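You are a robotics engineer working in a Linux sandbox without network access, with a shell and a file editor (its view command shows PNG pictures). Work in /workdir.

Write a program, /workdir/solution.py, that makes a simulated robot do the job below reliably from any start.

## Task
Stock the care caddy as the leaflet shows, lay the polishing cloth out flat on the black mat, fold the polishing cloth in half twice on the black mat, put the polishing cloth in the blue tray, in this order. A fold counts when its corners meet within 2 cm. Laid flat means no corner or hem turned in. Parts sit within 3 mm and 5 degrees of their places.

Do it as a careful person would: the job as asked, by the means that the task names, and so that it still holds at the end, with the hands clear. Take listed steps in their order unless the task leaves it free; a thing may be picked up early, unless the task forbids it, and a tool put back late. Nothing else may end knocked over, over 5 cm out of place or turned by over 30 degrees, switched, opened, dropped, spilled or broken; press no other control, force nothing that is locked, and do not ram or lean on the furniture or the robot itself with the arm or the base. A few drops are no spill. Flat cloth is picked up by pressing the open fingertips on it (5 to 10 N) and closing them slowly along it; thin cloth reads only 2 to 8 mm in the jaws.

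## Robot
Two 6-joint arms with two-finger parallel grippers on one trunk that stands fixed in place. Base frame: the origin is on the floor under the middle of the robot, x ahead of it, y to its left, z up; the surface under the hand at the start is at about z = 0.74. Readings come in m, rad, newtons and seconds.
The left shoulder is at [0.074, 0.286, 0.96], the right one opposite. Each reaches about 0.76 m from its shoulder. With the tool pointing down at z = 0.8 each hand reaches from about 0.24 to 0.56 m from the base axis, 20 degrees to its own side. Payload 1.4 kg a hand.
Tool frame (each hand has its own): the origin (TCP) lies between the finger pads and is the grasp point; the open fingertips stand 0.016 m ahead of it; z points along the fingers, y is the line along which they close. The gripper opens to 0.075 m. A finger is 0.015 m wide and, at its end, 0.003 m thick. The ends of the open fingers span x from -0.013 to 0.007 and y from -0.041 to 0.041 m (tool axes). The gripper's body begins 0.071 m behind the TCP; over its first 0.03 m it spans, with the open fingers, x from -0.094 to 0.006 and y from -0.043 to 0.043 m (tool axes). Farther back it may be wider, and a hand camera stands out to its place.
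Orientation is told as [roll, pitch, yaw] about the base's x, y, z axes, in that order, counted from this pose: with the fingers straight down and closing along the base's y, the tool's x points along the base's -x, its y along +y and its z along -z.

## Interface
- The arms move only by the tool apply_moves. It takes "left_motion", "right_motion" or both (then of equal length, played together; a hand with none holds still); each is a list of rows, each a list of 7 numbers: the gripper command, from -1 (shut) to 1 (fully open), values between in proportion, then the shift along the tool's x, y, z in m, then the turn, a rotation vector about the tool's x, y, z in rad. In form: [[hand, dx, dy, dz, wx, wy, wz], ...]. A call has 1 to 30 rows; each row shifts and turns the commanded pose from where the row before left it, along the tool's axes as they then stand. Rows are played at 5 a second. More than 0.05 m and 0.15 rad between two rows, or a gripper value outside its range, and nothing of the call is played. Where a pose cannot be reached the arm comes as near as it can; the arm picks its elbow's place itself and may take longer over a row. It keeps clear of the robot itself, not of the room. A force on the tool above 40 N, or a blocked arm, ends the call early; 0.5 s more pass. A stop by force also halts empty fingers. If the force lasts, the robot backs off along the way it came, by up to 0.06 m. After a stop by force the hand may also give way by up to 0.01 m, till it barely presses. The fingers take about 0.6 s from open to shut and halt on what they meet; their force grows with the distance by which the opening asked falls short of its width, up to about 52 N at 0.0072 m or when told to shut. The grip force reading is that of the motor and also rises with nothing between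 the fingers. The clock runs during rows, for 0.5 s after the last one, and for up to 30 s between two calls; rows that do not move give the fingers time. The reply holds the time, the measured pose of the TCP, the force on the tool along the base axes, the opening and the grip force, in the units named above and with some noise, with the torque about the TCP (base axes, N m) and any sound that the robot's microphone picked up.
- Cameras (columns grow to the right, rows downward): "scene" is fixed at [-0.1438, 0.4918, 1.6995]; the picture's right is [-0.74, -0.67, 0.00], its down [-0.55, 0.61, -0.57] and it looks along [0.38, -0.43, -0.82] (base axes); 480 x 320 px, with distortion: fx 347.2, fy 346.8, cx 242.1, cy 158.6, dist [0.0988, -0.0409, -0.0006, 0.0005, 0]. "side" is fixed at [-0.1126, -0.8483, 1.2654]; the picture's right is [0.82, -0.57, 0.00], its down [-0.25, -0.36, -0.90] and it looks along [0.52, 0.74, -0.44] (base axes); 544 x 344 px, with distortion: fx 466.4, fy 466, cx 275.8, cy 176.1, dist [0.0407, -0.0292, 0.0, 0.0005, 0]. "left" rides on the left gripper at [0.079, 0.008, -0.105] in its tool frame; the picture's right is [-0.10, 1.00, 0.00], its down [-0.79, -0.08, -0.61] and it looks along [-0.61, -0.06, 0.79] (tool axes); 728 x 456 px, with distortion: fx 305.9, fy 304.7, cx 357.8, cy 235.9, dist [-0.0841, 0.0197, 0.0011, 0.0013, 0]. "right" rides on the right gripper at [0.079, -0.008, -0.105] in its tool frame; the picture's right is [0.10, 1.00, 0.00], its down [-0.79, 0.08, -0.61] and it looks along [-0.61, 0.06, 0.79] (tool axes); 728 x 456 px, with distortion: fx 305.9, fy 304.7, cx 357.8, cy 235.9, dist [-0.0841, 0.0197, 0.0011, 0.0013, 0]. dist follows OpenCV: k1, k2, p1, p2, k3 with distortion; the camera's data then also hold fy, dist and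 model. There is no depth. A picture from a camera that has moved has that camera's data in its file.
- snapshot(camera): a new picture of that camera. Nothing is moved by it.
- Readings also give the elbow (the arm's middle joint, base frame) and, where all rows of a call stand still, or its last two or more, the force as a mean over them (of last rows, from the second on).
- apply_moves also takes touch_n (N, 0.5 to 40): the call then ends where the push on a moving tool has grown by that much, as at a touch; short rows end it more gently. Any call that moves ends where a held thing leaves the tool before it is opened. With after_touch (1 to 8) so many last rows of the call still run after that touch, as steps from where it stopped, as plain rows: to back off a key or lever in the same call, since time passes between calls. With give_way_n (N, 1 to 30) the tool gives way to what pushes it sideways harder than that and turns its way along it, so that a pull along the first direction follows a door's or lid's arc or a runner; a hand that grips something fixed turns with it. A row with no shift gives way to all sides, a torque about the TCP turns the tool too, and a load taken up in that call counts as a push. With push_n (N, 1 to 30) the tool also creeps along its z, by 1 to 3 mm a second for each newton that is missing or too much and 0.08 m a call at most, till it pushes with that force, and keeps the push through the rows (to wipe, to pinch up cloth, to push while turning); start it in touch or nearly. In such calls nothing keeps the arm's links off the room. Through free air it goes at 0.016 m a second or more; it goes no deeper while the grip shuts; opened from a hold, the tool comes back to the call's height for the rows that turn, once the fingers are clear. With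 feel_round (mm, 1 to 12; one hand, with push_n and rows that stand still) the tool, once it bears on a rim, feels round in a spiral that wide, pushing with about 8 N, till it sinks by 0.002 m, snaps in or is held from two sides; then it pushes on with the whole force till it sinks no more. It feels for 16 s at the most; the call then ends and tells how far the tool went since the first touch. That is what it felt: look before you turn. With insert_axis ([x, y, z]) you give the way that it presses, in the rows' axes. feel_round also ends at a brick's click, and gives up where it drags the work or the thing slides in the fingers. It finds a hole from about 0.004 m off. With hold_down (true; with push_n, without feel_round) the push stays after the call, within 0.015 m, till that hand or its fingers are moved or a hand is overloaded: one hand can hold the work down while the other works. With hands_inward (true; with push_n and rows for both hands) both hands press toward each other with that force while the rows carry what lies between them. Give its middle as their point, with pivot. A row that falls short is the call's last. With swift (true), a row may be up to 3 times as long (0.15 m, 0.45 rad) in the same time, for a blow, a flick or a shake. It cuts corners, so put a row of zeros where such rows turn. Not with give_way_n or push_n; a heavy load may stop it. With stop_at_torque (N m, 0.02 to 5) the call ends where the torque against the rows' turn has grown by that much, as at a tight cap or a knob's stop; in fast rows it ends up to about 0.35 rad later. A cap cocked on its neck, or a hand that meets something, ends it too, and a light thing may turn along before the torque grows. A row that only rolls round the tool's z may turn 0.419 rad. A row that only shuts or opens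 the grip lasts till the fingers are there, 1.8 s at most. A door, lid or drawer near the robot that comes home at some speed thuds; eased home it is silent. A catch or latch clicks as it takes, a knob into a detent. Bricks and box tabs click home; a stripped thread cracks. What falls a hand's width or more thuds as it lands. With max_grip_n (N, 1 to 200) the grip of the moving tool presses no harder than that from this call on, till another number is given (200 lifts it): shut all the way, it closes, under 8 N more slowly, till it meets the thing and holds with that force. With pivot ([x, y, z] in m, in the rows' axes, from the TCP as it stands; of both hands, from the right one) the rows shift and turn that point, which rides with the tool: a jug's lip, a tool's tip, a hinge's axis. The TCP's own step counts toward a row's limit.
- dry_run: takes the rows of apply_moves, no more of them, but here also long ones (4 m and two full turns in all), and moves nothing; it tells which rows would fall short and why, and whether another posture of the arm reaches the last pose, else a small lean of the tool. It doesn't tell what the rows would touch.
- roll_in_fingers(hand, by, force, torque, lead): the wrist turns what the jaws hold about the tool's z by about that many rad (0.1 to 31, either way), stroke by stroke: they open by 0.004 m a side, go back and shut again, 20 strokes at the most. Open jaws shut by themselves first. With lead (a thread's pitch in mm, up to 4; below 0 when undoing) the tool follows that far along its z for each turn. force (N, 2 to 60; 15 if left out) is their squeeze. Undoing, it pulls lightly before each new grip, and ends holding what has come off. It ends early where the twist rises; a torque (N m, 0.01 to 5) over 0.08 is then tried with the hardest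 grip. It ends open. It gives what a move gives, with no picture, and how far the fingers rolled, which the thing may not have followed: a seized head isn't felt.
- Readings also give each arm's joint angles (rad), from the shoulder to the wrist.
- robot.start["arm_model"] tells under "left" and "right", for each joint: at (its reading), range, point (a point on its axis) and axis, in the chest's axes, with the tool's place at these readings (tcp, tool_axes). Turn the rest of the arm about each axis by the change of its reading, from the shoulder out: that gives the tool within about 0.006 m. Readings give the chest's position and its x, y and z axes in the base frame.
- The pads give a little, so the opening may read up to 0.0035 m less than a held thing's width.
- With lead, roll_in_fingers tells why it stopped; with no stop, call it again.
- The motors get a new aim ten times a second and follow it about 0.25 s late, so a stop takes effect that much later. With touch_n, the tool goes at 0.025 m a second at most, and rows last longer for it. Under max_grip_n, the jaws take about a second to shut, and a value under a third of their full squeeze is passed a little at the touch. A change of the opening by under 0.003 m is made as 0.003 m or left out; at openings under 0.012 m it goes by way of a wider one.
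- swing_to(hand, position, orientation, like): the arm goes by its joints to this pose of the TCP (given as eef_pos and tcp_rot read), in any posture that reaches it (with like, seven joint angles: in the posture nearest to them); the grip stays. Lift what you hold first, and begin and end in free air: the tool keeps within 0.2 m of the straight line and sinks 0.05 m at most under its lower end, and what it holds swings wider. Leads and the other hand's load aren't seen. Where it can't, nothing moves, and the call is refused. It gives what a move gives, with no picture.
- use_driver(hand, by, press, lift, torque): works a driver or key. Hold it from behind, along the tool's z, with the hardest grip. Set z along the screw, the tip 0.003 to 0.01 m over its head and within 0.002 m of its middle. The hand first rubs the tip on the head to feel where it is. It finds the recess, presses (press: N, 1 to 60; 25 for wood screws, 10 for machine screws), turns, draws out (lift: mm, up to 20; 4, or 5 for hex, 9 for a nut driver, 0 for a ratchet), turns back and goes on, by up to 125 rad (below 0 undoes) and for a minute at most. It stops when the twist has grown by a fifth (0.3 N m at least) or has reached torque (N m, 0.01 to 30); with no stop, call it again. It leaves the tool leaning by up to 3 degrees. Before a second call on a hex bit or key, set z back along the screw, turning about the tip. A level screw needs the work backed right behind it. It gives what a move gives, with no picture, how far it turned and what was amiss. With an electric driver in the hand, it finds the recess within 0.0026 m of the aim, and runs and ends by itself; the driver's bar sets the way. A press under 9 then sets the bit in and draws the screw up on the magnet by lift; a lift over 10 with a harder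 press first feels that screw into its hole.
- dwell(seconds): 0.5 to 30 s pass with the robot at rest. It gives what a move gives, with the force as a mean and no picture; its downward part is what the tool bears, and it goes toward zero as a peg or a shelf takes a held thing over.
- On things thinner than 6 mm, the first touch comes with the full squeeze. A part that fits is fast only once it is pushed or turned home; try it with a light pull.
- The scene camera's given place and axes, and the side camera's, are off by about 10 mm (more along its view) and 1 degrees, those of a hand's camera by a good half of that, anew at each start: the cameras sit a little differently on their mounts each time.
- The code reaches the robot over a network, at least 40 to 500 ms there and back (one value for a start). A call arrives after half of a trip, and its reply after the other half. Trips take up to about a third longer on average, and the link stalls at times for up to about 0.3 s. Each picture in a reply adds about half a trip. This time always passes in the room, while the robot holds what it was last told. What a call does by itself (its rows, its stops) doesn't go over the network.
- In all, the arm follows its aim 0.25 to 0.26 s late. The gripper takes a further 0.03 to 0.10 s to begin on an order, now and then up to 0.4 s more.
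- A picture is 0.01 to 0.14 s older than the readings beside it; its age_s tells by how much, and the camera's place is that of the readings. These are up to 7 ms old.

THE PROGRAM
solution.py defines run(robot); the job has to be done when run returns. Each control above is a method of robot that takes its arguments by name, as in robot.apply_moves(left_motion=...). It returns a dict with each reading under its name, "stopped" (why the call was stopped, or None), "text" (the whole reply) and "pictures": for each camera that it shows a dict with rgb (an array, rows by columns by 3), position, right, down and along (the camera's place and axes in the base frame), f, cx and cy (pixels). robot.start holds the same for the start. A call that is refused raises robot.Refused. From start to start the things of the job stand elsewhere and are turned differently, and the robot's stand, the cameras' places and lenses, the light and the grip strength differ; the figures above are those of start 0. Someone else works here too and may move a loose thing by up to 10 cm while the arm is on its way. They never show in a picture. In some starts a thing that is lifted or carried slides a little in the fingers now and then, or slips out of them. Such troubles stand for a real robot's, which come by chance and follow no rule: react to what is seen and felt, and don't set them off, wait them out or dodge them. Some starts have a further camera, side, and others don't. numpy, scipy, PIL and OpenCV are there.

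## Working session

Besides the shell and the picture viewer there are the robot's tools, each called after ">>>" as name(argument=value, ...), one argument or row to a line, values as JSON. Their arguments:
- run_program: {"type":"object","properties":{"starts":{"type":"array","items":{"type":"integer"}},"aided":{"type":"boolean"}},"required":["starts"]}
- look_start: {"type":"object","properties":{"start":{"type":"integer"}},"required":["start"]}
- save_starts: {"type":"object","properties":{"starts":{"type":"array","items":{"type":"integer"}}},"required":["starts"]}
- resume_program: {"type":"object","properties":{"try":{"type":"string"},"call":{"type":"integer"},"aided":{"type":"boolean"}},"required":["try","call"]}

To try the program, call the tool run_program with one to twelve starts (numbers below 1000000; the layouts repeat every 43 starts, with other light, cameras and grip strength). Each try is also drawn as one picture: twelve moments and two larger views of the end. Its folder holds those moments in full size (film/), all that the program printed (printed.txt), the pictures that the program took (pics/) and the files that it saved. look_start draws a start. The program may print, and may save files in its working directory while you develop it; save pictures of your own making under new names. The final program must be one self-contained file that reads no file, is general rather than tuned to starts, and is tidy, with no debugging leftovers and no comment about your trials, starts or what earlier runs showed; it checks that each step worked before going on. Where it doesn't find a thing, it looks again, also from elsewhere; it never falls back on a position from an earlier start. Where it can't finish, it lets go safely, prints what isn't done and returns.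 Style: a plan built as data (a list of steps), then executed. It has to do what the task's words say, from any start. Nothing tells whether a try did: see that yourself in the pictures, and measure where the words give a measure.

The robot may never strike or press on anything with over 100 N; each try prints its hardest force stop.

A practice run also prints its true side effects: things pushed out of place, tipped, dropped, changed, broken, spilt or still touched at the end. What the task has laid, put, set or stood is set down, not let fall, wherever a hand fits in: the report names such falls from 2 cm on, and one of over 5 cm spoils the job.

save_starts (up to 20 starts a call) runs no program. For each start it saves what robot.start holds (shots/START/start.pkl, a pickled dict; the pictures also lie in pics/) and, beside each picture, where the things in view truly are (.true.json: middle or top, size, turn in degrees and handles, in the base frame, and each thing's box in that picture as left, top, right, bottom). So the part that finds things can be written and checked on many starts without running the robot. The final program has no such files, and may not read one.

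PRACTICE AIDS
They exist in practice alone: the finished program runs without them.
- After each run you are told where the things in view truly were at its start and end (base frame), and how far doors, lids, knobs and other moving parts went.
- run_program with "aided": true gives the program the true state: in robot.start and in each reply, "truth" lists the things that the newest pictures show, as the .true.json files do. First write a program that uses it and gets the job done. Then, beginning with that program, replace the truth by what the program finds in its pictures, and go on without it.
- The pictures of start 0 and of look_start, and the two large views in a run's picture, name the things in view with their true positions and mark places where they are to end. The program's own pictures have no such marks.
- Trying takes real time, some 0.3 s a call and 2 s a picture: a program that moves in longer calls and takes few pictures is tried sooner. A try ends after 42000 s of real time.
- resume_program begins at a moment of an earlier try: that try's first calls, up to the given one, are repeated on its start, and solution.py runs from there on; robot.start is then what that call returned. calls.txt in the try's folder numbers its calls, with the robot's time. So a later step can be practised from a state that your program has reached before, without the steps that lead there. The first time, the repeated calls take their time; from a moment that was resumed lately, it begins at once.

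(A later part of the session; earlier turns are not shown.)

```bash
cd /workdir && ls -la . src dev runs && wc -l src/*.py dev/*.py && cat src/a_base.py src/b_motion.py
```

```text
.:
total 84
drwxr-xr-x 10 agent agent  4096 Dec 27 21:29 .
drwxr-xr-x 22 root  root   4096 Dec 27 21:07 ..
drwxr-xr-x  2 agent agent  4096 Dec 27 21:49 __pycache__
drwxr-xr-x  2 agent agent  4096 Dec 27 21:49 dev
drwxr-xr-x  2 agent agent  4096 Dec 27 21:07 pics
drwxr-xr-x  9 agent agent  4096 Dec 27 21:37 runs
drwxr-xr-x 62 agent agent  4096 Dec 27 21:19 shots
-rw-r--r--  1 agent agent 44753 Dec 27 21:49 solution.py
drwxr-xr-x  2 agent agent  4096 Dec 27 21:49 src
drwxr-xr-x  3 agent agent  4096 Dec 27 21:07 start0
drwxr-xr-x  2 agent agent  4096 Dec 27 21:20 view

dev:
total 648
drwxr-xr-x  2 agent agent   4096 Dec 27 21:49 .
drwxr-xr-x 10 agent agent   4096 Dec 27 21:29 ..
-rw-r--r--  1 agent agent 583476 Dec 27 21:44 cal.pkl
-rw-r--r--  1 agent agent   1835 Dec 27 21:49 fake.py
-rw-r--r--  1 agent agent   2090 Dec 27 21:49 hooks.py
-rw-r--r--  1 agent agent   1849 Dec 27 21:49 lib.py
-rwxr-xr-x  1 agent agent    119 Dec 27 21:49 mk.sh
-rw-r--r--  1 agent agent    708 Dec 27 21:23 reach.py
-rw-r--r--  1 agent agent    858 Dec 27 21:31 sheet.py
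-rw-r--r--  1 agent agent    578 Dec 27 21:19 summ.py
-rw-r--r--  1 agent agent    644 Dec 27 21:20 summ2.py
-rw-r--r--  1 agent agent   3666 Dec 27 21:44 t_cal.py
-rw-r--r--  1 agent agent   1503 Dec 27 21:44 t_cal2.py
-rw-r--r--  1 agent agent   1004 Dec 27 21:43 t_mount.py
-rw-r--r--  1 agent agent   1047 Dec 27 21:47 t_sur.py
-rw-r--r--  1 agent agent   1791 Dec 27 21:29 x_calib.py
-rw-r--r--  1 agent agent   2050 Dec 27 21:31 x_cloth1.py
-rw-r--r--  1 agent agent   6217 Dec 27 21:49 x_cloth2.py
-rw-r--r--  1 agent agent   1022 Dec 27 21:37 x_t.py

runs:
total 36
drwxr-xr-x  9 agent agent 4096 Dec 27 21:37 .
drwxr-xr-x 10 agent agent 4096 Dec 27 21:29 ..
drwxr-xr-x  4 agent agent 4096 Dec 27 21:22 004_start0
drwxr-xr-x  4 agent agent 4096 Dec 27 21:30 005_start0
drwxr-xr-x  4 agent agent 4096 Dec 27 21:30 005_start1
drwxr-xr-x  4 agent agent 4096 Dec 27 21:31 005_start5
drwxr-xr-x  4 agent agent 4096 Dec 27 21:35 006_start1
drwxr-xr-x  4 agent agent 4096 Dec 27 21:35 006_start4
drwxr-xr-x  3 agent agent 4096 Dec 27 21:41 007_start4

src:
total 56
drwxr-xr-x  2 agent agent 4096 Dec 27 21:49 .
drwxr-xr-x 10 agent agent 4096 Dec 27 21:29 ..
-rw-r--r--  1 agent agent 3485 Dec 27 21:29 a_base.py
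-rw-r--r--  1 agent agent 7877 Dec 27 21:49 b_motion.py
-rw-r--r--  1 agent agent 9016 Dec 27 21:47 c_view.py
-rw-r--r--  1 agent agent 6357 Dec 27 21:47 d_landmarks.py
-rw-r--r--  1 agent agent 5298 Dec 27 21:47 e_calibration.py
-rw-r--r--  1 agent agent 4413 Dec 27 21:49 f_cell.py
  108 src/a_base.py
  164 src/b_motion.py
  177 src/c_view.py
  143 src/d_landmarks.py
  107 src/e_calibration.py
   98 src/f_cell.py
   25 dev/fake.py
   37 dev/hooks.py
   34 dev/lib.py
   16 dev/reach.py
   12 dev/sheet.py
   10 dev/summ.py
   10 dev/summ2.py
   64 dev/t_cal.py
   26 dev/t_cal2.py
   20 dev/t_mount.py
   16 dev/t_sur.py
   27 dev/x_calib.py
   30 dev/x_cloth1.py
  101 dev/x_cloth2.py
   20 dev/x_t.py
 1245 total
import math

import cv2
import numpy as np
from scipy import ndimage, optimize
from scipy.spatial.transform import Rotation

SIDES = ("left", "right")
TABLE_Z = 0.740
MAT_Z = 0.744
OPEN_WIDTH = 0.075
TIP_AHEAD = 0.016
FINGERS_DOWN = np.diag([-1.0, 1.0, -1.0])
UP = np.array([0.0, 0.0, 1.0])


def rot(vector):
    return cv2.Rodrigues(np.asarray(vector, float))[0]


def rotvec(matrix):
    return Rotation.from_matrix(matrix).as_rotvec()


def unit(v):
    v = np.asarray(v, float)
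    return v / max(np.linalg.norm(v), 1e-12)


def wrap(angle, period=2 * math.pi):
    return (angle + period / 2) % period - period / 2


def frame(axes, origin):
    pose = np.eye(4)
    pose[:3, :3], pose[:3, 3] = axes, origin
    return pose


def inverse(pose):
    return frame(pose[:3, :3].T, -pose[:3, :3].T @ pose[:3, 3])


def apply(pose, points):
    return np.asarray(points, float) @ pose[:3, :3].T + pose[:3, 3]


def nudge(six):
    return frame(rot(six[3:]), six[:3])


def shifted(pose, by):
    return frame(pose[:3, :3], pose[:3, 3] + by)


def tool_axes(yaw, lean=0.0, roll=0.0):
    """Fingers down, turned by yaw, their tips leaning ahead by lean."""
    return rot([0, 0, yaw]) @ rot([0, -lean, 0]) @ rot([roll, 0, 0]) @ FINGERS_DOWN


def blend(a, b, share):
    turn = rot(share * rotvec(a[:3, :3].T @ b[:3, :3]))
    return frame(a[:3, :3] @ turn, a[:3, 3] + share * (b[:3, 3] - a[:3, 3]))


class Kinematics:
    """One arm's joints, from the robot's own description of it."""

    JOINTS = [0, 1, 3, 4, 5, 6]

    def __init__(self, start, side):
        model = start["arm_model"][side]
        chest = np.array(start["chest position"], float)
        self.at = np.array(model["at"])[self.JOINTS]
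        self.range = np.array(model["range"])[self.JOINTS]
        self.points = np.array(model["point"])[self.JOINTS] + chest
        self.axes = np.array([unit(a) for a in np.array(model["axis"])[self.JOINTS]])
        axes = Rotation.from_matrix(np.array(model["tool_axes"]).T).as_matrix()
        self.tool = frame(axes, np.array(model["tcp"]) + chest)
        self.base = self.points[0, :2]

    def chain(self, q):
        """Tool pose, and each joint's point and axis, at joint angles q."""
        turn, shift = np.eye(3), np.zeros(3)
        points, axes = np.empty((6, 3)), np.empty((6, 3))
        for i in range(6):
            points[i], axes[i] = turn @ self.points[i] + shift, turn @ self.axes[i]
            turn = turn @ rot(self.axes[i] * (q[i] - self.at[i]))
            shift = points[i] - turn @ self.points[i]
        return frame(turn, shift) @ self.tool, points, axes

    def forward(self, q):
        return self.chain(q)[0]

    def solve(self, pose, q=None, margin=0.04):
        """Joint angles that give this pose, or None where it is out of reach."""
        q = np.array(self.at if q is None else q, float)
        low, high = self.range[:, 0] + margin, self.range[:, 1] - margin
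        low[2] = 0.5
        for _ in range(25):
            now, points, axes = self.chain(q)
            miss = np.r_[pose[:3, 3] - now[:3, 3], 0.3 * cv2.Rodrigues(pose[:3, :3] @ now[:3, :3].T)[0].ravel()]
            if np.linalg.norm(miss) < 2e-4:
                return q
            jacobian = np.vstack([np.cross(axes, now[:3, 3] - points).T, 0.3 * axes.T])
            step = jacobian.T @ np.linalg.solve(jacobian @ jacobian.T + 1e-5 * np.eye(6), miss)
            q = np.clip(q + step * min(1.0, 0.6 / np.abs(step).max()), low, high)
        return None


class Trouble(Exception):
    """A step that cannot be finished."""


class Hand:
    """What one hand was last told, and what it last read."""

    FRICTION = np.array([0.0035, 0.010, 0.011, 0.007, 0.005, 0.006])

    def __init__(self, start, side):
        self.side = side
        self.sign = 1.0 if side == "left" else -1.0
        self.arm = Kinematics(start, side)
        self.read(start)
        self.goal = self.arm.tool.copy()
        self.aim = self.arm.tool.copy()
        self.lead = np.zeros(6)
        self.grip = 1.0

    def read(self, reply):
        name = self.side
        self.q = np.array(reply[name + "_joint angles"], float)[Kinematics.JOINTS]
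        axes = Rotation.from_euler("xyz", reply[name + "_tcp_rot"]).as_matrix() @ FINGERS_DOWN
        self.pose = frame(axes, reply[name + "_eef_pos"])
        self.width = reply[name + "_gripper_width"]
        self.force = np.array(reply.get(name + "_mean force", reply[name + "_ft_force"]), float)

    def commands(self, path):
        """For each (pose, grip): the pose to command, led by as much as the joints trail, and that lead."""
        q = self.arm.solve(self.goal, self.q, margin=0.0)
        q, lead, result = self.q if q is None else q, self.lead, []
        for pose, _ in path:
            new = self.arm.solve(pose, q, margin=0.0)
            if new is None:
                result.append((pose, lead))
                continue
            lead = np.clip(lead + 12 * (new - q), -self.FRICTION, self.FRICTION)
            q = new
            result.append((self.arm.forward(q + lead) @ inverse(self.arm.forward(q)) @ pose, lead))
        return result


def grip_for(width):
    return float(np.clip(2 * width / OPEN_WIDTH - 1, -1, 1))


def gap(a, b):
    """Distance and angle between two poses."""
    return np.linalg.norm(a[:3, 3] - b[:3, 3]), np.linalg.norm(rotvec(a[:3, :3].T @ b[:3, :3]))


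class Rig:
    """Turns poses in the robot's readings into rows, and keeps track of the commanded poses."""

    def __init__(self, robot):
        self.robot = robot
        self.hands = {side: Hand(robot.start, side) for side in SIDES}
        self.reply = robot.start

    def take(self, reply):
        self.reply = reply
        for hand in self.hands.values():
            hand.read(reply)
        return reply

    def play(self, paths, **options):
        """Plays lists of (pose, grip), one row each. Returns why it stopped early, or None."""
        count = max(len(path) for path in paths.values())
        for first in range(0, count, 30):
            motions, parts = {}, {}
            for side, path in paths.items():
                hand = self.hands[side]
                part = (path + path[-1:] * count)[first:min(first + 30, count)]
                parts[side] = [(*row, *command) for row, command in zip(part, hand.commands(part))]
                rows, last = [], hand.aim
                for _, grip, aim, _ in parts[side]:
                    step = inverse(last) @ aim
                    rows.append([float(v) for v in (grip, *step[:3, 3], *rotvec(step[:3, :3]))])
                    last = aim
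                motions[side + "_motion"] = rows
            reply = self.take(self.robot.apply_moves(**motions, **options))
            astray = [self.follow(self.hands[side], part, reply["stopped"], options) for side, part in parts.items()]
            if reply["stopped"] or any(astray):
                return reply["stopped"] or "a hand fell short of its path"
        return None

    def follow(self, hand, part, stopped, options):
        """Works out where a call left the commanded pose; true if the hand did not keep to its path."""
        before = (hand.goal, hand.grip, hand.aim, hand.lead)
        hand.goal, hand.grip, hand.aim, hand.lead = part[-1]
        distance, angle = gap(hand.goal, hand.pose)
        short = any(key.startswith(hand.side) and "out of reach" in key for key in self.reply)
        astray = short or angle > 0.1 or (distance > 0.03 and "push_n" not in options)
        if stopped or astray:
            stops = [(blend(a[0], b[0], s), b[1], blend(a[2], b[2], s), b[3])
                     for a, b in zip([before] + part, part) for s in np.linspace(0, 1, 11)]
            hand.goal, hand.grip, hand.aim, hand.lead = min(stops, key=lambda s: np.dot(gap(s[0], hand.pose), (1, 0.1)))
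            distance, angle = gap(hand.goal, hand.pose)
            if short or distance > 0.02 or angle > 0.06:
                hand.goal, hand.aim = hand.pose.copy(), hand.pose.copy()
        if "push_n" in options:
            off = hand.pose[:3, 3] - hand.goal[:3, 3]
            along = hand.goal[:3, 2]
            off = off if "feel_round" in options else along * (along @ off)
            hand.goal, hand.aim = shifted(hand.goal, off), shifted(hand.aim, off + 0.002 * along)
        return astray and not stopped

    def route(self, goals, grips=None, speed=0.2, by_joints=False):
        """Rows that take the hands together through their lists of poses."""
        goals = {side: goal if isinstance(goal, list) else [goal] for side, goal in goals.items()}
        paths = {side: [] for side in goals}
        last = {side: self.hands[side].goal for side in goals}
        for leg in range(max(len(goal) for goal in goals.values())):
            ends = {side: goal[min(leg, len(goal) - 1)] for side, goal in goals.items()}
            curves = {side: self.curve(self.hands[side], last[side], end, by_joints) for side, end in ends.items()}
            rows = 1
            for curve in curves.values():
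                poses = [curve(s) for s in np.linspace(0, 1, 7)]
                distance, angle = 6 * np.max([gap(a, b) for a, b in zip(poses, poses[1:])], axis=0)
                rows = max(rows, math.ceil(distance / min(0.038, speed / 5) - 1e-6), math.ceil(angle / 0.11))
            for side, curve in curves.items():
                grip = (grips or {}).get(side, self.hands[side].grip)
                paths[side] += [(curve((i + 1) / rows), grip) for i in range(rows)]
            last = ends
        return paths

    @staticmethod
    def curve(hand, a, b, by_joints):
        """The way from pose a to b: straight where the arm can do that, else by its joints."""
        qa = hand.arm.solve(a, hand.q, margin=0.0)
        qb = hand.arm.solve(b, hand.q, margin=0.0)
        if qa is not None and qb is not None:
            if by_joints or any(hand.arm.solve(blend(a, b, s), qa + s * (qb - qa), 0.01) is None for s in (0.25, 0.5, 0.75)):
                return lambda s: hand.arm.forward(qa + s * (qb - qa))
        return lambda s: blend(a, b, s)

    def go(self, goals, grips=None, speed=0.2, rest=0, by_joints=False, **options):
        paths = self.route(goals, grips, speed, by_joints)
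        stopped = self.play({side: path + path[-1:] * rest for side, path in paths.items()}, **options)
        if not stopped and not options:
            for side in goals:
                hand = self.hands[side]
                if hand.pose[2, 3] > MAT_Z + 0.1:
                    hand.aim = shifted(hand.aim, 0.3 * (hand.pose[:3, 3] - hand.goal[:3, 3]))
        return stopped

    def trim(self, sides, within=0.0015, tries=3):
        """Works the hands onto their goals against the joints' friction."""
        for _ in range(tries):
            paths = {}
            for side in sides:
                hand = self.hands[side]
                if np.linalg.norm(hand.goal[:3, 3] - hand.pose[:3, 3]) > within:
                    goal = hand.goal
                    hand.aim = shifted(hand.aim, hand.pose[:3, 3] - goal[:3, 3])
                    hand.goal = frame(goal[:3, :3], hand.pose[:3, 3])
                    paths[side] = [(goal, hand.grip)]
            if not paths or self.play(paths):
                return

    def picture(self, camera):
        return self.robot.snapshot(camera=camera)["pictures"][camera]
```

```bash
cd /workdir && cat src/c_view.py src/d_landmarks.py
```

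```text
class View:
    """A picture with its lens, and the camera's pose (right, down, along) in the base frame."""

    def __init__(self, picture):
        self.rgb = np.ascontiguousarray(picture["rgb"], np.uint8)
        self.height, self.width = self.rgb.shape[:2]
        self.focal = np.array([picture["f"], picture.get("fy", picture["f"])], float)
        self.centre = np.array([picture["cx"], picture["cy"]], float)
        self.dist = np.array(picture.get("dist", np.zeros(5)), float)
        axes = np.column_stack([picture["right"], picture["down"], picture["along"]])
        self.told = frame(Rotation.from_matrix(axes).as_matrix(), picture["position"])
        self.pose = self.told.copy()
        self.hidden = np.zeros((self.height, self.width), bool)
        self.images = {}

    def cached(self, convert):
        if convert not in self.images:
            self.images[convert] = convert(self.rgb)
        return self.images[convert]

    def lens(self, local):
        """Pixels of points given in the camera's own axes; nan where they are far out of sight."""
        depth = np.maximum(local[..., 2], 1e-6)
        x, y = local[..., 0] / depth, local[..., 1] / depth
        r2 = x * x + y * y
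        k1, k2, p1, p2, k3 = self.dist
        gain = np.where(r2 < 4.0, 1 + r2 * (k1 + r2 * (k2 + r2 * k3)), np.nan)
        u = x * gain + 2 * p1 * x * y + p2 * (r2 + 2 * x * x)
        v = y * gain + p1 * (r2 + 2 * y * y) + 2 * p2 * x * y
        return np.stack([u, v], -1) * self.focal + self.centre

    def project(self, points, pose=None):
        return self.lens(apply(inverse(self.pose if pose is None else pose), points))

    def local_rays(self, pixels):
        matrix = np.array([[self.focal[0], 0, self.centre[0]], [0, self.focal[1], self.centre[1]], [0, 0, 1]])
        pixels = np.asarray(pixels, float)
        flat = cv2.undistortPointsIter(pixels.reshape(-1, 1, 2), matrix, self.dist, None, None,
                                       (cv2.TERM_CRITERIA_COUNT, 20, 0)).reshape(pixels.shape)
        return np.concatenate([flat, np.ones_like(flat[..., :1])], -1)

    def rays(self, pixels):
        return self.local_rays(pixels) @ self.pose[:3, :3].T

    def on_plane(self, pixels, z):
        rays, eye = self.rays(pixels), self.pose[:3, 3]
        return eye + rays * ((z - eye[2]) / np.minimum(rays[..., 2:], -1e-6))

    def inside(self, pixels, margin=0):
        u, v = pixels[..., 0], pixels[..., 1]
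        return (u >= margin) & (v >= margin) & (u <= self.width - 1 - margin) & (v <= self.height - 1 - margin)


def sample(image, pixels):
    """The image's values at these pixels (rows by columns by 2); zero outside."""
    pixels = np.nan_to_num(pixels, nan=-9.0).astype(np.float32)
    return cv2.remap(image, pixels[..., 0], pixels[..., 1], cv2.INTER_LINEAR, borderValue=0)


def log_colours(rgb, blur=0.8):
    return np.log(cv2.GaussianBlur(rgb.astype(np.float32), (0, 0), blur) + 8.0)


def greenness(rgb, blur=0.8):
    logs = log_colours(rgb, blur)
    return logs[..., 1] - 0.5 * (logs[..., 0] + logs[..., 2])


def along_line(a, b, count):
    return np.asarray(a, float) + np.outer((np.arange(count) + 0.5) / count, np.subtract(b, a))


def picture_normals(project, points, tangents, outward):
    """Pixels of outline points, and unit normals there that point the way of outward."""
    pixels = project(points)
    ahead = project(points + 1e-4 * tangents) - pixels
    normals = ahead[:, ::-1] * [1, -1] / np.maximum(np.linalg.norm(ahead, axis=1, keepdims=True), 1e-12)
    flip = np.sum(normals * (project(points + 1e-4 * outward) - pixels), axis=1) < 0
    return pixels, np.where(flip[:, None], -normals, normals)


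def profiles(image, pixels, normals, reach):
    """Values along each normal, from -reach to reach pixels, smoothed along the outline."""
    line = pixels[:, None] + np.arange(-reach, reach + 1)[None, :, None] * normals[:, None]
    beside = (normals[:, ::-1] * [1, -1])[:, None]
    return sum(sample(image, line + k * beside) for k in (-1.5, 0, 1.5)) / 3


def peaks(score):
    """Offset from the middle column of each row's highest value, to a fraction, and that value."""
    rows = np.arange(len(score))
    best = np.argmax(score[:, 1:-1], axis=1) + 1
    before, top, after = score[rows, best - 1], score[rows, best], score[rows, best + 1]
    fraction = 0.5 * (after - before) / np.maximum(2 * top - before - after, 1e-9)
    real = (top >= before) & (top >= after)
    return best + np.clip(fraction, -0.5, 0.5) - (score.shape[1] - 1) / 2, np.where(real, top, 0.0)


def fit(residuals, guess, spread, scale=1.0, rounds=6):
    """Least squares that shrugs off outliers; the unknowns are held near zero by their spread."""
    x, spread = np.array(guess, float), np.asarray(spread, float)
    for _ in range(rounds):
        now = np.nan_to_num(residuals(x), nan=99.0)
        columns = [np.nan_to_num(residuals(x + 1e-6 * e), nan=99.0) - now for e in np.eye(len(x))]
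        jacobian = np.array(columns).T * 1e6 * spread
        step = np.zeros(len(x))
        for _ in range(5):
            weighted = jacobian.T / (scale ** 2 + (now + jacobian @ step) ** 2)
            step = -np.linalg.solve(weighted @ jacobian + np.eye(len(x)), weighted @ now + x / spread)
        x += step * spread
        if np.abs(step).max() < 1e-3:
            break
    return x


# A finger's corners as (tool x, distance outward from its inner face, tool z).
FINGER_TIP = np.array([[0.007, 0.0, 0.016], [0.007, 0.002, 0.016], [0.007, 0.0065, -0.011],
                       [-0.004, 0.0, 0.017], [-0.004, 0.002, 0.017], [-0.025, 0.0, -0.011], [-0.025, 0.0065, -0.011]])
FINGER_ROOT = np.array([[0.007, 0.0, -0.011], [0.007, 0.0065, -0.011], [-0.025, 0.0, -0.011], [-0.025, 0.0065, -0.011],
                        [0.007, 0.023, -0.047], [0.008, 0.023, -0.07], [0.008, 0.0, -0.07],
                        [-0.068, 0.0, -0.07], [-0.068, 0.023, -0.07]])
GRIPPER_BODY = np.array([[x, y, z] for x in (0.008, -0.094) for y in (-0.043, 0.043) for z in (-0.062, -0.11)])


def finger_points(shape, width, sign):
    return shape * [1, sign, 1] + [0, sign * width / 2, 0]


def gripper_mask(view, mount, width, grow=4):
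    """Pixels in which a hand's camera sees its own gripper."""
    mask = np.zeros((view.height, view.width), np.uint8)
    solids = [finger_points(shape, width, sign) for shape in (FINGER_TIP, FINGER_ROOT) for sign in (-1, 1)]
    for solid in solids + [GRIPPER_BODY]:
        local = apply(inverse(mount), solid)
        pixels = np.nan_to_num(view.lens(local), nan=2000.0)
        cv2.fillConvexPoly(mask, cv2.convexHull(np.round(pixels).astype(np.int32)), 1)
    return cv2.dilate(mask, cv2.getStructuringElement(cv2.MORPH_ELLIPSE, (2 * grow + 1,) * 2)) > 0


def finger_outline():
    """Points on the outline of the open fingers, with tangents and outward directions (tool axes)."""
    lines = [([0.007, 0.002, 0.016], [0.007, 0.0065, -0.011], [0, 1, 0], 12),
             ([0.007, 0.0065, -0.011], [0.007, 0.02, -0.04], [0, 1, 0], 8),
             ([0.007, 0.0, 0.016], [0.007, 0.002, 0.016], [0, 0, 1], 6),
             ([0.007, 0.0, 0.016], [-0.004, 0.0, 0.017], [0, -1, 0], 6),
             ([-0.004, 0.0, 0.017], [-0.03, 0.0, -0.0205], [0, -1, 0], 12)]
    points, tangents, outward = [], [], []
    for sign in (-1, 1):
        for a, b, out, count in lines:
            a, b = finger_points(np.array([a, b]), OPEN_WIDTH, sign)
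            points.append(along_line(a, b, count))
            tangents += [unit(b - a)] * count
            outward += [np.multiply(out, [1, sign, 1])] * count
    return np.vstack(points), np.array(tangents), np.array(outward, float)


def find_mount(views, told):
    """The camera's true pose on its hand, from the dark outline of the open fingers in its pictures."""
    view = views[0]
    light = np.max([log_colours(v.rgb).max(axis=2) for v in views], axis=0)
    points, tangents, outward = finger_outline()
    _, normals = picture_normals(lambda p: view.project(p, told), points, tangents, outward)
    across, deep = np.arange(-0.018, 0.0181, 0.0012), np.arange(-0.036, 0.0361, 0.003)
    shifts = np.stack(np.meshgrid(across, across, deep), -1).reshape(-1, 3)
    pixels = view.lens(apply(inverse(told), points)[None] - shifts[:, None])
    soft = cv2.GaussianBlur(light, (0, 0), 1.2)
    contrast = np.clip(sample(soft, pixels + 3 * normals) - sample(soft, pixels - 2 * normals), -0.5, 0.5)
    six = np.r_[shifts[np.argmax(contrast.sum(axis=1))], 0, 0, 0]
    for reach in (5, 3):
        pixels, normals = picture_normals(lambda p: view.project(p, told @ nudge(six)), points, tangents, outward)
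        offset, strength = peaks(np.gradient(profiles(np.exp(light / 2), pixels, normals, reach), axis=1))
        seen, keep = pixels + offset[:, None] * normals, strength > 0.2
        six = fit(lambda x: np.sum((view.project(points, told @ nudge(x)) - seen) * normals, axis=1)[keep],
                  six, [0.03] * 3 + [0.004] * 3, scale=0.7)
    return told @ nudge(six)


MAT_HALF = np.array([0.185, 0.19])
CADDY_HALF = np.array([0.068, 0.088])
CADDY_Z = 0.766
# The leaflet's plan: each part's hole as (x, y, radius) from the caddy's middle, x away from the robot.
HOLES = {"floor oil bottle": (0.028, 0.045, 0.020), "beeswax jar": (0.028, -0.032, 0.028),
         "felt buffer": (-0.036, 0.054, 0.023), "light stain pot": (-0.040, -0.008, 0.016),
         "dark stain pot": (-0.040, -0.060, 0.016)}


def circle(count):
    angles = np.linspace(0, 2 * math.pi, count, endpoint=False)
    return np.column_stack([np.cos(angles), np.sin(angles), np.zeros(count)])


def rectangle(half, z, count):
    """Points round a level rectangle, with tangents and outward directions."""
    corners = np.column_stack([np.array([[1, 1], [-1, 1], [-1, -1], [1, -1]]) * half, np.full(4, z)])
    sides = list(zip(corners, np.roll(corners, -1, axis=0)))
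    tangents = np.repeat([unit(b - a) for a, b in sides], count, axis=0)
    return np.vstack([along_line(a, b, count) for a, b in sides]), tangents, np.cross(tangents, UP)


def level_frame(place):
    return frame(rot([0, 0, place[2]]), [place[0], place[1], 0])


def level_grid(place, half, step, z):
    """A grid on a level plane round a place (x, y, turn); rows run along its x."""
    x, y = np.meshgrid(*[np.arange(-round(h / step), round(h / step) + 1) * step for h in half], indexing="ij")
    return apply(level_frame(place), np.stack([x, y, np.full_like(x, z)], -1))


def woodiness(rgb):
    logs = log_colours(rgb, 1.0)
    return logs[..., 0] - 0.5 * (logs[..., 1] + logs[..., 2])


class Mat:
    """The black mat: dull inside, green all round."""

    half, z = MAT_HALF, MAT_Z

    def __init__(self, place):
        self.place = np.array(place, float)

    def outline(self, eye):
        points, tangents, outward = rectangle(self.half, self.z, 45)
        points[np.sum((eye - points) * outward, axis=1) > 0, 2] = TABLE_Z
        return points, tangents, outward

    def edges(self, view, pixels, normals, reach):
        green = profiles(view.cached(greenness), pixels, normals, reach)
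        rise = np.gradient(ndimage.gaussian_filter1d(green, 1.5 if reach > 4 else 0.6, axis=1), axis=1)
        tinted = np.abs(profiles(view.cached(yellowness), pixels, normals, reach)) > 0.45
        return rise * ~ndimage.maximum_filter1d(tinted, 7, axis=1) / (0.01 if reach > 4 else 0.014)


class Caddy:
    """The wooden caddy: its top face is redder than its holes, its sides and the table."""

    half, z = CADDY_HALF, CADDY_Z

    def __init__(self, place):
        self.place = np.array(place, float)
        self.empty = set(HOLES)

    def outline(self, eye):
        pieces = [rectangle(self.half, self.z, 20)]
        ring = circle(20)
        for name in sorted(self.empty):
            x, y, radius = HOLES[name]
            pieces.append(([x, y, self.z] + radius * ring, np.cross(ring, UP), -ring))
        return [np.vstack(column) for column in zip(*pieces)]

    def edges(self, view, pixels, normals, reach):
        red = profiles(view.cached(red_root), pixels, normals, reach)
        return -np.gradient(ndimage.gaussian_filter1d(red, 1.0 if reach > 4 else 0.3, axis=1), axis=1) / 0.16


def yellowness(rgb):
    logs = log_colours(rgb)
    return 0.5 * (logs[..., 0] + logs[..., 1]) - logs[..., 2]


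def red_root(rgb):
    return np.sqrt(cv2.GaussianBlur(rgb[..., 0].astype(np.float32), (0, 0), 0.7))


def match_rectangle(view, image, half, z, centre, window, turns, cap, gap):
    """Best place of a rectangle outside of which the image is higher; returns its score and (x, y, turn)."""
    step = gap / 2
    hx, hy = np.round(half / step).astype(int)
    known = (~view.hidden).astype(np.float32)
    best = (0.0, None)
    for turn in turns:
        grid = level_grid([*centre, turn], half + window + gap, step, z)
        pixels = view.project(grid)
        values, seen = sample(image, pixels), sample(known, pixels) > 0.99
        total = 0.0
        for axis, (reach, length) in enumerate([(hx, hy), (hy, hx)]):
            rise = (np.roll(values, -2, axis) - np.roll(values, 2, axis)) * np.roll(seen, 2, axis) * np.roll(seen, -2, axis)
            rise = ndimage.uniform_filter1d(np.clip(rise / cap, -1, 1), 2 * length + 1, axis=1 - axis, mode="constant")
            rise = ndimage.uniform_filter1d(rise, 3, axis=axis)
            total = total + np.roll(rise, -reach, axis) - np.roll(rise, reach, axis)
        inner = (slice(hx + 2, -hx - 2), slice(hy + 2, -hy - 2))
        at = np.unravel_index(np.argmax(total[inner]), total[inner].shape)
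        if total[inner][at] > best[0]:
            best = (float(total[inner][at]), np.r_[grid[inner][at][:2], turn])
    return best


def sight(view, landmark, place, reaches, spread):
    """Shifts the hand (tool axes) till the landmark's outline lies on the picture's edges.

    Returns the shift, what the picture tells about it (an information matrix) and the share of points that fit."""
    level = level_frame(place)
    free = (~view.hidden).astype(np.float32)
    six = np.zeros(6)
    for reach in reaches:
        camera = view.tool @ nudge(six) @ view.mount
        points, tangents, outward = landmark.outline(apply(inverse(level), camera[:3, 3]))
        pixels, normals = picture_normals(lambda p: view.project(apply(level, p), camera), points, tangents, outward)
        keep = view.inside(pixels, 3) & (sample(free, pixels[None])[0] > 0.99)
        if keep.sum() < 15:
            return None
        points, pixels, normals = apply(level, points[keep]), pixels[keep], normals[keep]
        clear = ndimage.minimum_filter1d(profiles(free, pixels, normals, reach) > 0.99, 5, axis=1)
        offset, strength = peaks(landmark.edges(view, pixels, normals, reach) * clear)
        strong = strength > 1
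        if strong.sum() < 15:
            return None
        points, normals, seen = points[strong], normals[strong], (pixels + offset[:, None] * normals)[strong]

        def misses(x):
            return np.sum((view.project(points, view.tool @ nudge(x) @ view.mount) - seen) * normals, axis=1)

        six = fit(misses, six, spread, scale=max(0.6, reach / 5), rounds=3)
    now = misses(six)
    good = np.abs(now) < 1.2
    jacobian = np.array([misses(six + 1e-6 * e) - now for e in np.eye(6)]).T[good] * 1e6
    return six, jacobian.T @ jacobian, good.sum() / keep.sum()
```

```bash
cd /workdir && cat src/e_calibration.py src/f_cell.py dev/hooks.py dev/mk.sh
```

```text
class ArmModel:
    """Where a hand and its camera truly are: joint offsets, sag and the camera's seat, learnt from pictures."""

    SPREAD = np.array([0.02, 0.04, 0.05, 0.05, 0.04, 0.05, 0.0015, 0.0015, 0.002] + [0.0005] * 3 + [0.01] * 3)
    USUAL_SAG = np.array([0.001, 0.0015, 0.004])
    PLAY = np.array([0.0015] * 3 + [0.004] * 3)

    def __init__(self, hand, first_view):
        self.hand, self.arm = hand, hand.arm
        self.told_mount = inverse(self.arm.tool) @ first_view.told
        self.finger_mount = find_mount([first_view], self.told_mount)
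        self.errors = np.zeros(len(self.SPREAD))

    def loads(self, q):
        """Weight's torque on the shoulder, the elbow and the wrist."""
        tool, points, axes = self.arm.chain(q)
        masses = [(1.2, (points[1] + points[2]) / 2), (1.0, (points[2] + points[3]) / 2),
                  (0.4, points[4]), (0.9, (points[5] + tool[:3, 3]) / 2)]
        return np.array([sum(axes[j] @ np.cross(at - points[j], [0, 0, -9.81 * mass]) for mass, at in masses[j - 1:])
                         for j in (1, 2, 3)])

    def bend(self, loads, errors):
        return errors[:6] + np.r_[0, (self.USUAL_SAG + errors[6:9]) * loads, 0, 0]

    def mount(self, errors=None):
        tips = frame(np.eye(3), FINGER_TIP[0])
        return tips @ nudge((self.errors if errors is None else errors)[9:]) @ inverse(tips) @ self.finger_mount

    def true_pose(self, read, q):
        return self.arm.forward(q + self.bend(self.loads(q), self.errors)) @ inverse(self.arm.forward(q)) @ read

    def now(self):
        return self.true_pose(self.hand.pose, self.hand.q)

    def reading_for(self, pose, q=None):
        """The pose to command so that the hand truly stands at this one, or None where it is out of reach."""
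        q = self.arm.solve(pose, self.hand.q if q is None else q, margin=0.0)
        if q is None:
            return None
        q = q - self.bend(self.loads(q), self.errors)
        inside = np.all(q > self.arm.range[:, 0] + 0.03) and np.all(q < self.arm.range[:, 1] - 0.03)
        return self.arm.forward(q) if inside else None

    def settle(self, view):
        """Gives a picture of this hand's camera its best known pose."""
        view.tool = self.true_pose(view.read, view.q)
        view.mount = self.mount()
        view.pose = view.tool @ view.mount
        view.hidden = gripper_mask(view, self.finger_mount, view.opening)

    def adopt(self, view):
        view.side, view.q, view.opening = self.hand.side, self.hand.q.copy(), self.hand.width
        view.read = view.told @ inverse(self.told_mount)
        self.settle(view)
        return view


class Calibration:
    """Both arms' errors and the landmarks' places, fitted to all sightings so far."""

    def __init__(self, rig):
        start = rig.robot.start["pictures"]
        self.arms = {side: ArmModel(rig.hands[side], View(start[side])) for side in SIDES}
        self.sightings = []

    def note(self, view, landmark, six, information, place):
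        """Keeps where the camera stood towards a landmark; the joints' play limits how much that counts."""
        model = self.arms[view.side]
        limited = information - information @ np.linalg.solve(np.diag(model.PLAY ** -2) + information, information)
        values, vectors = np.linalg.eigh(limited)
        self.sightings.append(dict(
            side=view.side, landmark=landmark, q=view.q, loads=model.loads(view.q),
            rest=inverse(model.arm.forward(view.q)) @ view.read, mount=view.mount,
            camera=inverse(level_frame(place)) @ view.tool @ nudge(six) @ view.mount,
            weight=(vectors * np.sqrt(np.maximum(values, 0))).T))

    def refit(self):
        landmarks = list({id(s["landmark"]): s["landmark"] for s in self.sightings}.values())
        size = len(ArmModel.SPREAD)
        first = {side: i * size for i, side in enumerate(SIDES)}
        places = np.array([landmark.place for landmark in landmarks])
        known = {}

        def misses(x):
            rows = []
            for i, s in enumerate(self.sightings):
                model, errors = self.arms[s["side"]], x[first[s["side"]]:][:size]
                n = landmarks.index(s["landmark"])
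                place = places[n] + x[2 * size + 3 * n:][:3]
                key = (i, errors.tobytes(), place.tobytes())
                if key not in known:
                    camera = model.arm.forward(s["q"] + model.bend(s["loads"], errors)) @ s["rest"] @ model.mount(errors)
                    miss = s["mount"] @ inverse(level_frame(place) @ s["camera"]) @ camera @ inverse(s["mount"])
                    known[key] = s["weight"] @ np.r_[miss[:3, 3], cv2.Rodrigues(miss[:3, :3])[0].ravel()]
                rows.append(known[key])
            return np.concatenate(rows) / 2

        guess = np.r_[self.arms["left"].errors, self.arms["right"].errors, np.zeros(places.size)]
        spread = np.r_[ArmModel.SPREAD, ArmModel.SPREAD, np.full(places.size, 0.1)]
        x = fit(lambda x: 4 * misses(x), guess, spread * 1.0, scale=2.0, rounds=3)
        for side in SIDES:
            self.arms[side].errors = x[first[side]:][:size]
        for landmark, place in zip(landmarks, places + x[2 * size:].reshape(-1, 3)):
            landmark.place = place
        return misses(x) * 2


def heading(vector):
    return math.atan2(vector[1], vector[0])


def level(angle):
    return np.array([math.cos(angle), math.sin(angle), 0.0])


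def tips_of(pose):
    """The middle of the fingertips' ends."""
    return apply(pose, [0.002, 0.0, TIP_AHEAD])


class Cell:
    """The robot in true coordinates: moves, pictures and the lie of the table."""

    def __init__(self, robot):
        self.rig = Rig(robot)
        self.hands = self.rig.hands
        self.calibration = Calibration(self.rig)
        self.arms = self.calibration.arms
        self.mat = None

    def pose(self, side):
        return self.arms[side].now()

    def radial(self, side, point):
        return heading(np.asarray(point[:2]) - self.hands[side].arm.base)

    def reaches(self, side, pose):
        return self.arms[side].reading_for(pose, self.hands[side].arm.at) is not None

    def stance(self, side, point, lean=0.0, turn=0.0, roll=0.0):
        """A pose with the TCP at this point, facing out from the arm, leaning no more than it must."""
        for extra in np.radians(np.arange(0, 91, 5)):
            axes = tool_axes(self.radial(side, point) + turn, lean + extra) @ rot([0, 0, roll])
            if self.reaches(side, frame(axes, point)):
                return frame(axes, point)
        raise Trouble(f"the {side} hand cannot reach {np.round(point, 2)}")

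    def move(self, goals, grips=None, **options):
        """Moves the hands to true poses, or through lists of them. Returns why it stopped early, or None."""
        readings = {}
        for side, goal in goals.items():
            readings[side] = [self.arms[side].reading_for(pose, self.hands[side].arm.at)
                              for pose in (goal if isinstance(goal, list) else [goal])]
            if any(reading is None for reading in readings[side]):
                raise Trouble(f"a pose is out of the {side} hand's reach")
        return self.rig.go(readings, grips, **options)

    def shift(self, shifts, grips=None, **options):
        return self.rig.go({side: shifted(self.hands[side].goal, by) for side, by in shifts.items()}, grips, **options)

    def set_grips(self, grips, rows=1):
        paths = {}
        for side, grip in grips.items():
            hand = self.hands[side]
            paths[side] = [(hand.goal, g) for g in np.linspace(hand.grip, grip, rows + 1)[1:]]
        return self.rig.play(paths)

    def look(self, side):
        return self.arms[side].adopt(View(self.rig.picture(side)))

    def find_mat(self, view, centre, window):
        turns = np.radians(np.arange(-15, 16, 3))
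        return match_rectangle(view, view.cached(greenness), MAT_HALF, MAT_Z, centre, window, turns, 0.12, 0.016)

    def survey(self):
        """Finds the mat, and learns both arms' errors from views of it."""
        views = [self.arms[side].adopt(View(self.rig.robot.start["pictures"][side])) for side in SIDES]
        self.mat = Mat(max((self.find_mat(view, (0.42, 0.0), 0.25) for view in views), key=lambda m: m[0])[1])
        middle = self.mat.place
        for back, out, z, lean, turn in [(0.10, 0.20, 0.95, 0, -45), (0.12, 0.13, 1.06, 15, -10),
                                         (0.16, 0.14, 0.93, 0, 30), (-0.02, 0.20, 0.95, 0, -55)]:
            goals = {}
            for side, hand in self.hands.items():
                point = [max(middle[0] - back, 0.27), middle[1] + hand.sign * out, z]
                goals[side] = self.stance(side, point, math.radians(lean), 0, -hand.sign * math.radians(turn))
            self.move(goals, rest=1)
            views += [self.look(side) for side in SIDES]
        for view in views:
            score, place = self.find_mat(view, middle[:2], 0.06)
            seen = score > 0.9 and sight(view, self.mat, place, (25, 14, 8, 4, 3), [0.02] * 3 + [0.05] * 3)
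            if seen and seen[2] > 0.5:
                self.calibration.note(view, self.mat, *seen[:2], place)
        self.calibration.refit()
        self.calibration.sightings.clear()
        for view in views:
            self.arms[view.side].settle(view)
            seen = sight(view, self.mat, self.mat.place, (12, 6, 3), [0.01] * 3 + [0.02] * 3)
            if seen and seen[2] > 0.5:
                self.calibration.note(view, self.mat, *seen[:2], self.mat.place)
        self.calibration.refit()
        for view in views:
            self.arms[view.side].settle(view)
        return views

# ---------------- development hooks ----------------
import pickle, time, os, sys, traceback
np.set_printoptions(precision=3, suppress=True, linewidth=200)
_LOG = open('log.txt', 'w')
_STATE = dict(calls=0, truth={}, t0=time.time(), shots=0, t=0)
def say(*a):
    print(f"[{_STATE['calls']} t{_STATE['t']} r{time.time()-_STATE['t0']:.0f}]", *a, file=_LOG, flush=True)
def TR(name='polishing cloth'):
    return _STATE['truth'].get(name)
class Spy:
    def __init__(self, robot):
        self._r = robot; self.start = robot.start; self.Refused = robot.Refused
        _STATE['truth'].update({t['name']: t for t in robot.start.get('truth', [])})
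    def __getattr__(self, name):
        f = getattr(self._r, name)
        def call(**kw):
            r = f(**kw); _STATE['calls'] += 1; _STATE['t'] = r.get('t', _STATE['t'])
            _STATE['truth'].update({t['name']: t for t in r.get('truth', [])})
            odd = {k: v for k, v in r.items() if k not in ('text', 'truth', 'pictures', 't', 'taken') and not k.startswith(('left_', 'right_', 'chest')) and 'joints allow' not in k and v is not None}
            if odd: say('   note', name, {k: v for k, v in kw.items() if 'motion' not in k}, str(odd)[:330])
            return r
        return call
    def __getstate__(self): return dict(start=self.start)
    def __setstate__(self, d): self.__dict__.update(d); self._r = None
_look = Cell.look
def _spy_look(self, side, *a, **k):
    v = _look(self, side, *a, **k); _STATE['shots'] += 1
    os.makedirs('views', exist_ok=True)
    v.name = f"{_STATE['calls']:03d}_{side}"
    d = {k: x for k, x in v.__dict__.items() if k not in ('images', 'hidden', 'rgb')}
    d['png'] = cv2.imencode('.png', v.rgb)[1]; d['hid'] = np.packbits(v.hidden); d['truth'] = dict(_STATE['truth']); d['tag'] = _STATE.get('tag')
    d['tools'] = {s: self.pose(s) for s in SIDES}; d['widths'] = {s: self.hands[s].width for s in SIDES}; d['mat'] = None if self.mat is None else self.mat.place
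    pickle.dump(d, open(f'views/{v.name}.pkl', 'wb'))
    return v
Cell.look = _spy_look
def tag(t): _STATE['tag'] = t
#!/bin/bash
cd /workdir; cat src/*.py "$@" > solution.py; python3 -m py_compile solution.py && wc -l solution.py; date
```

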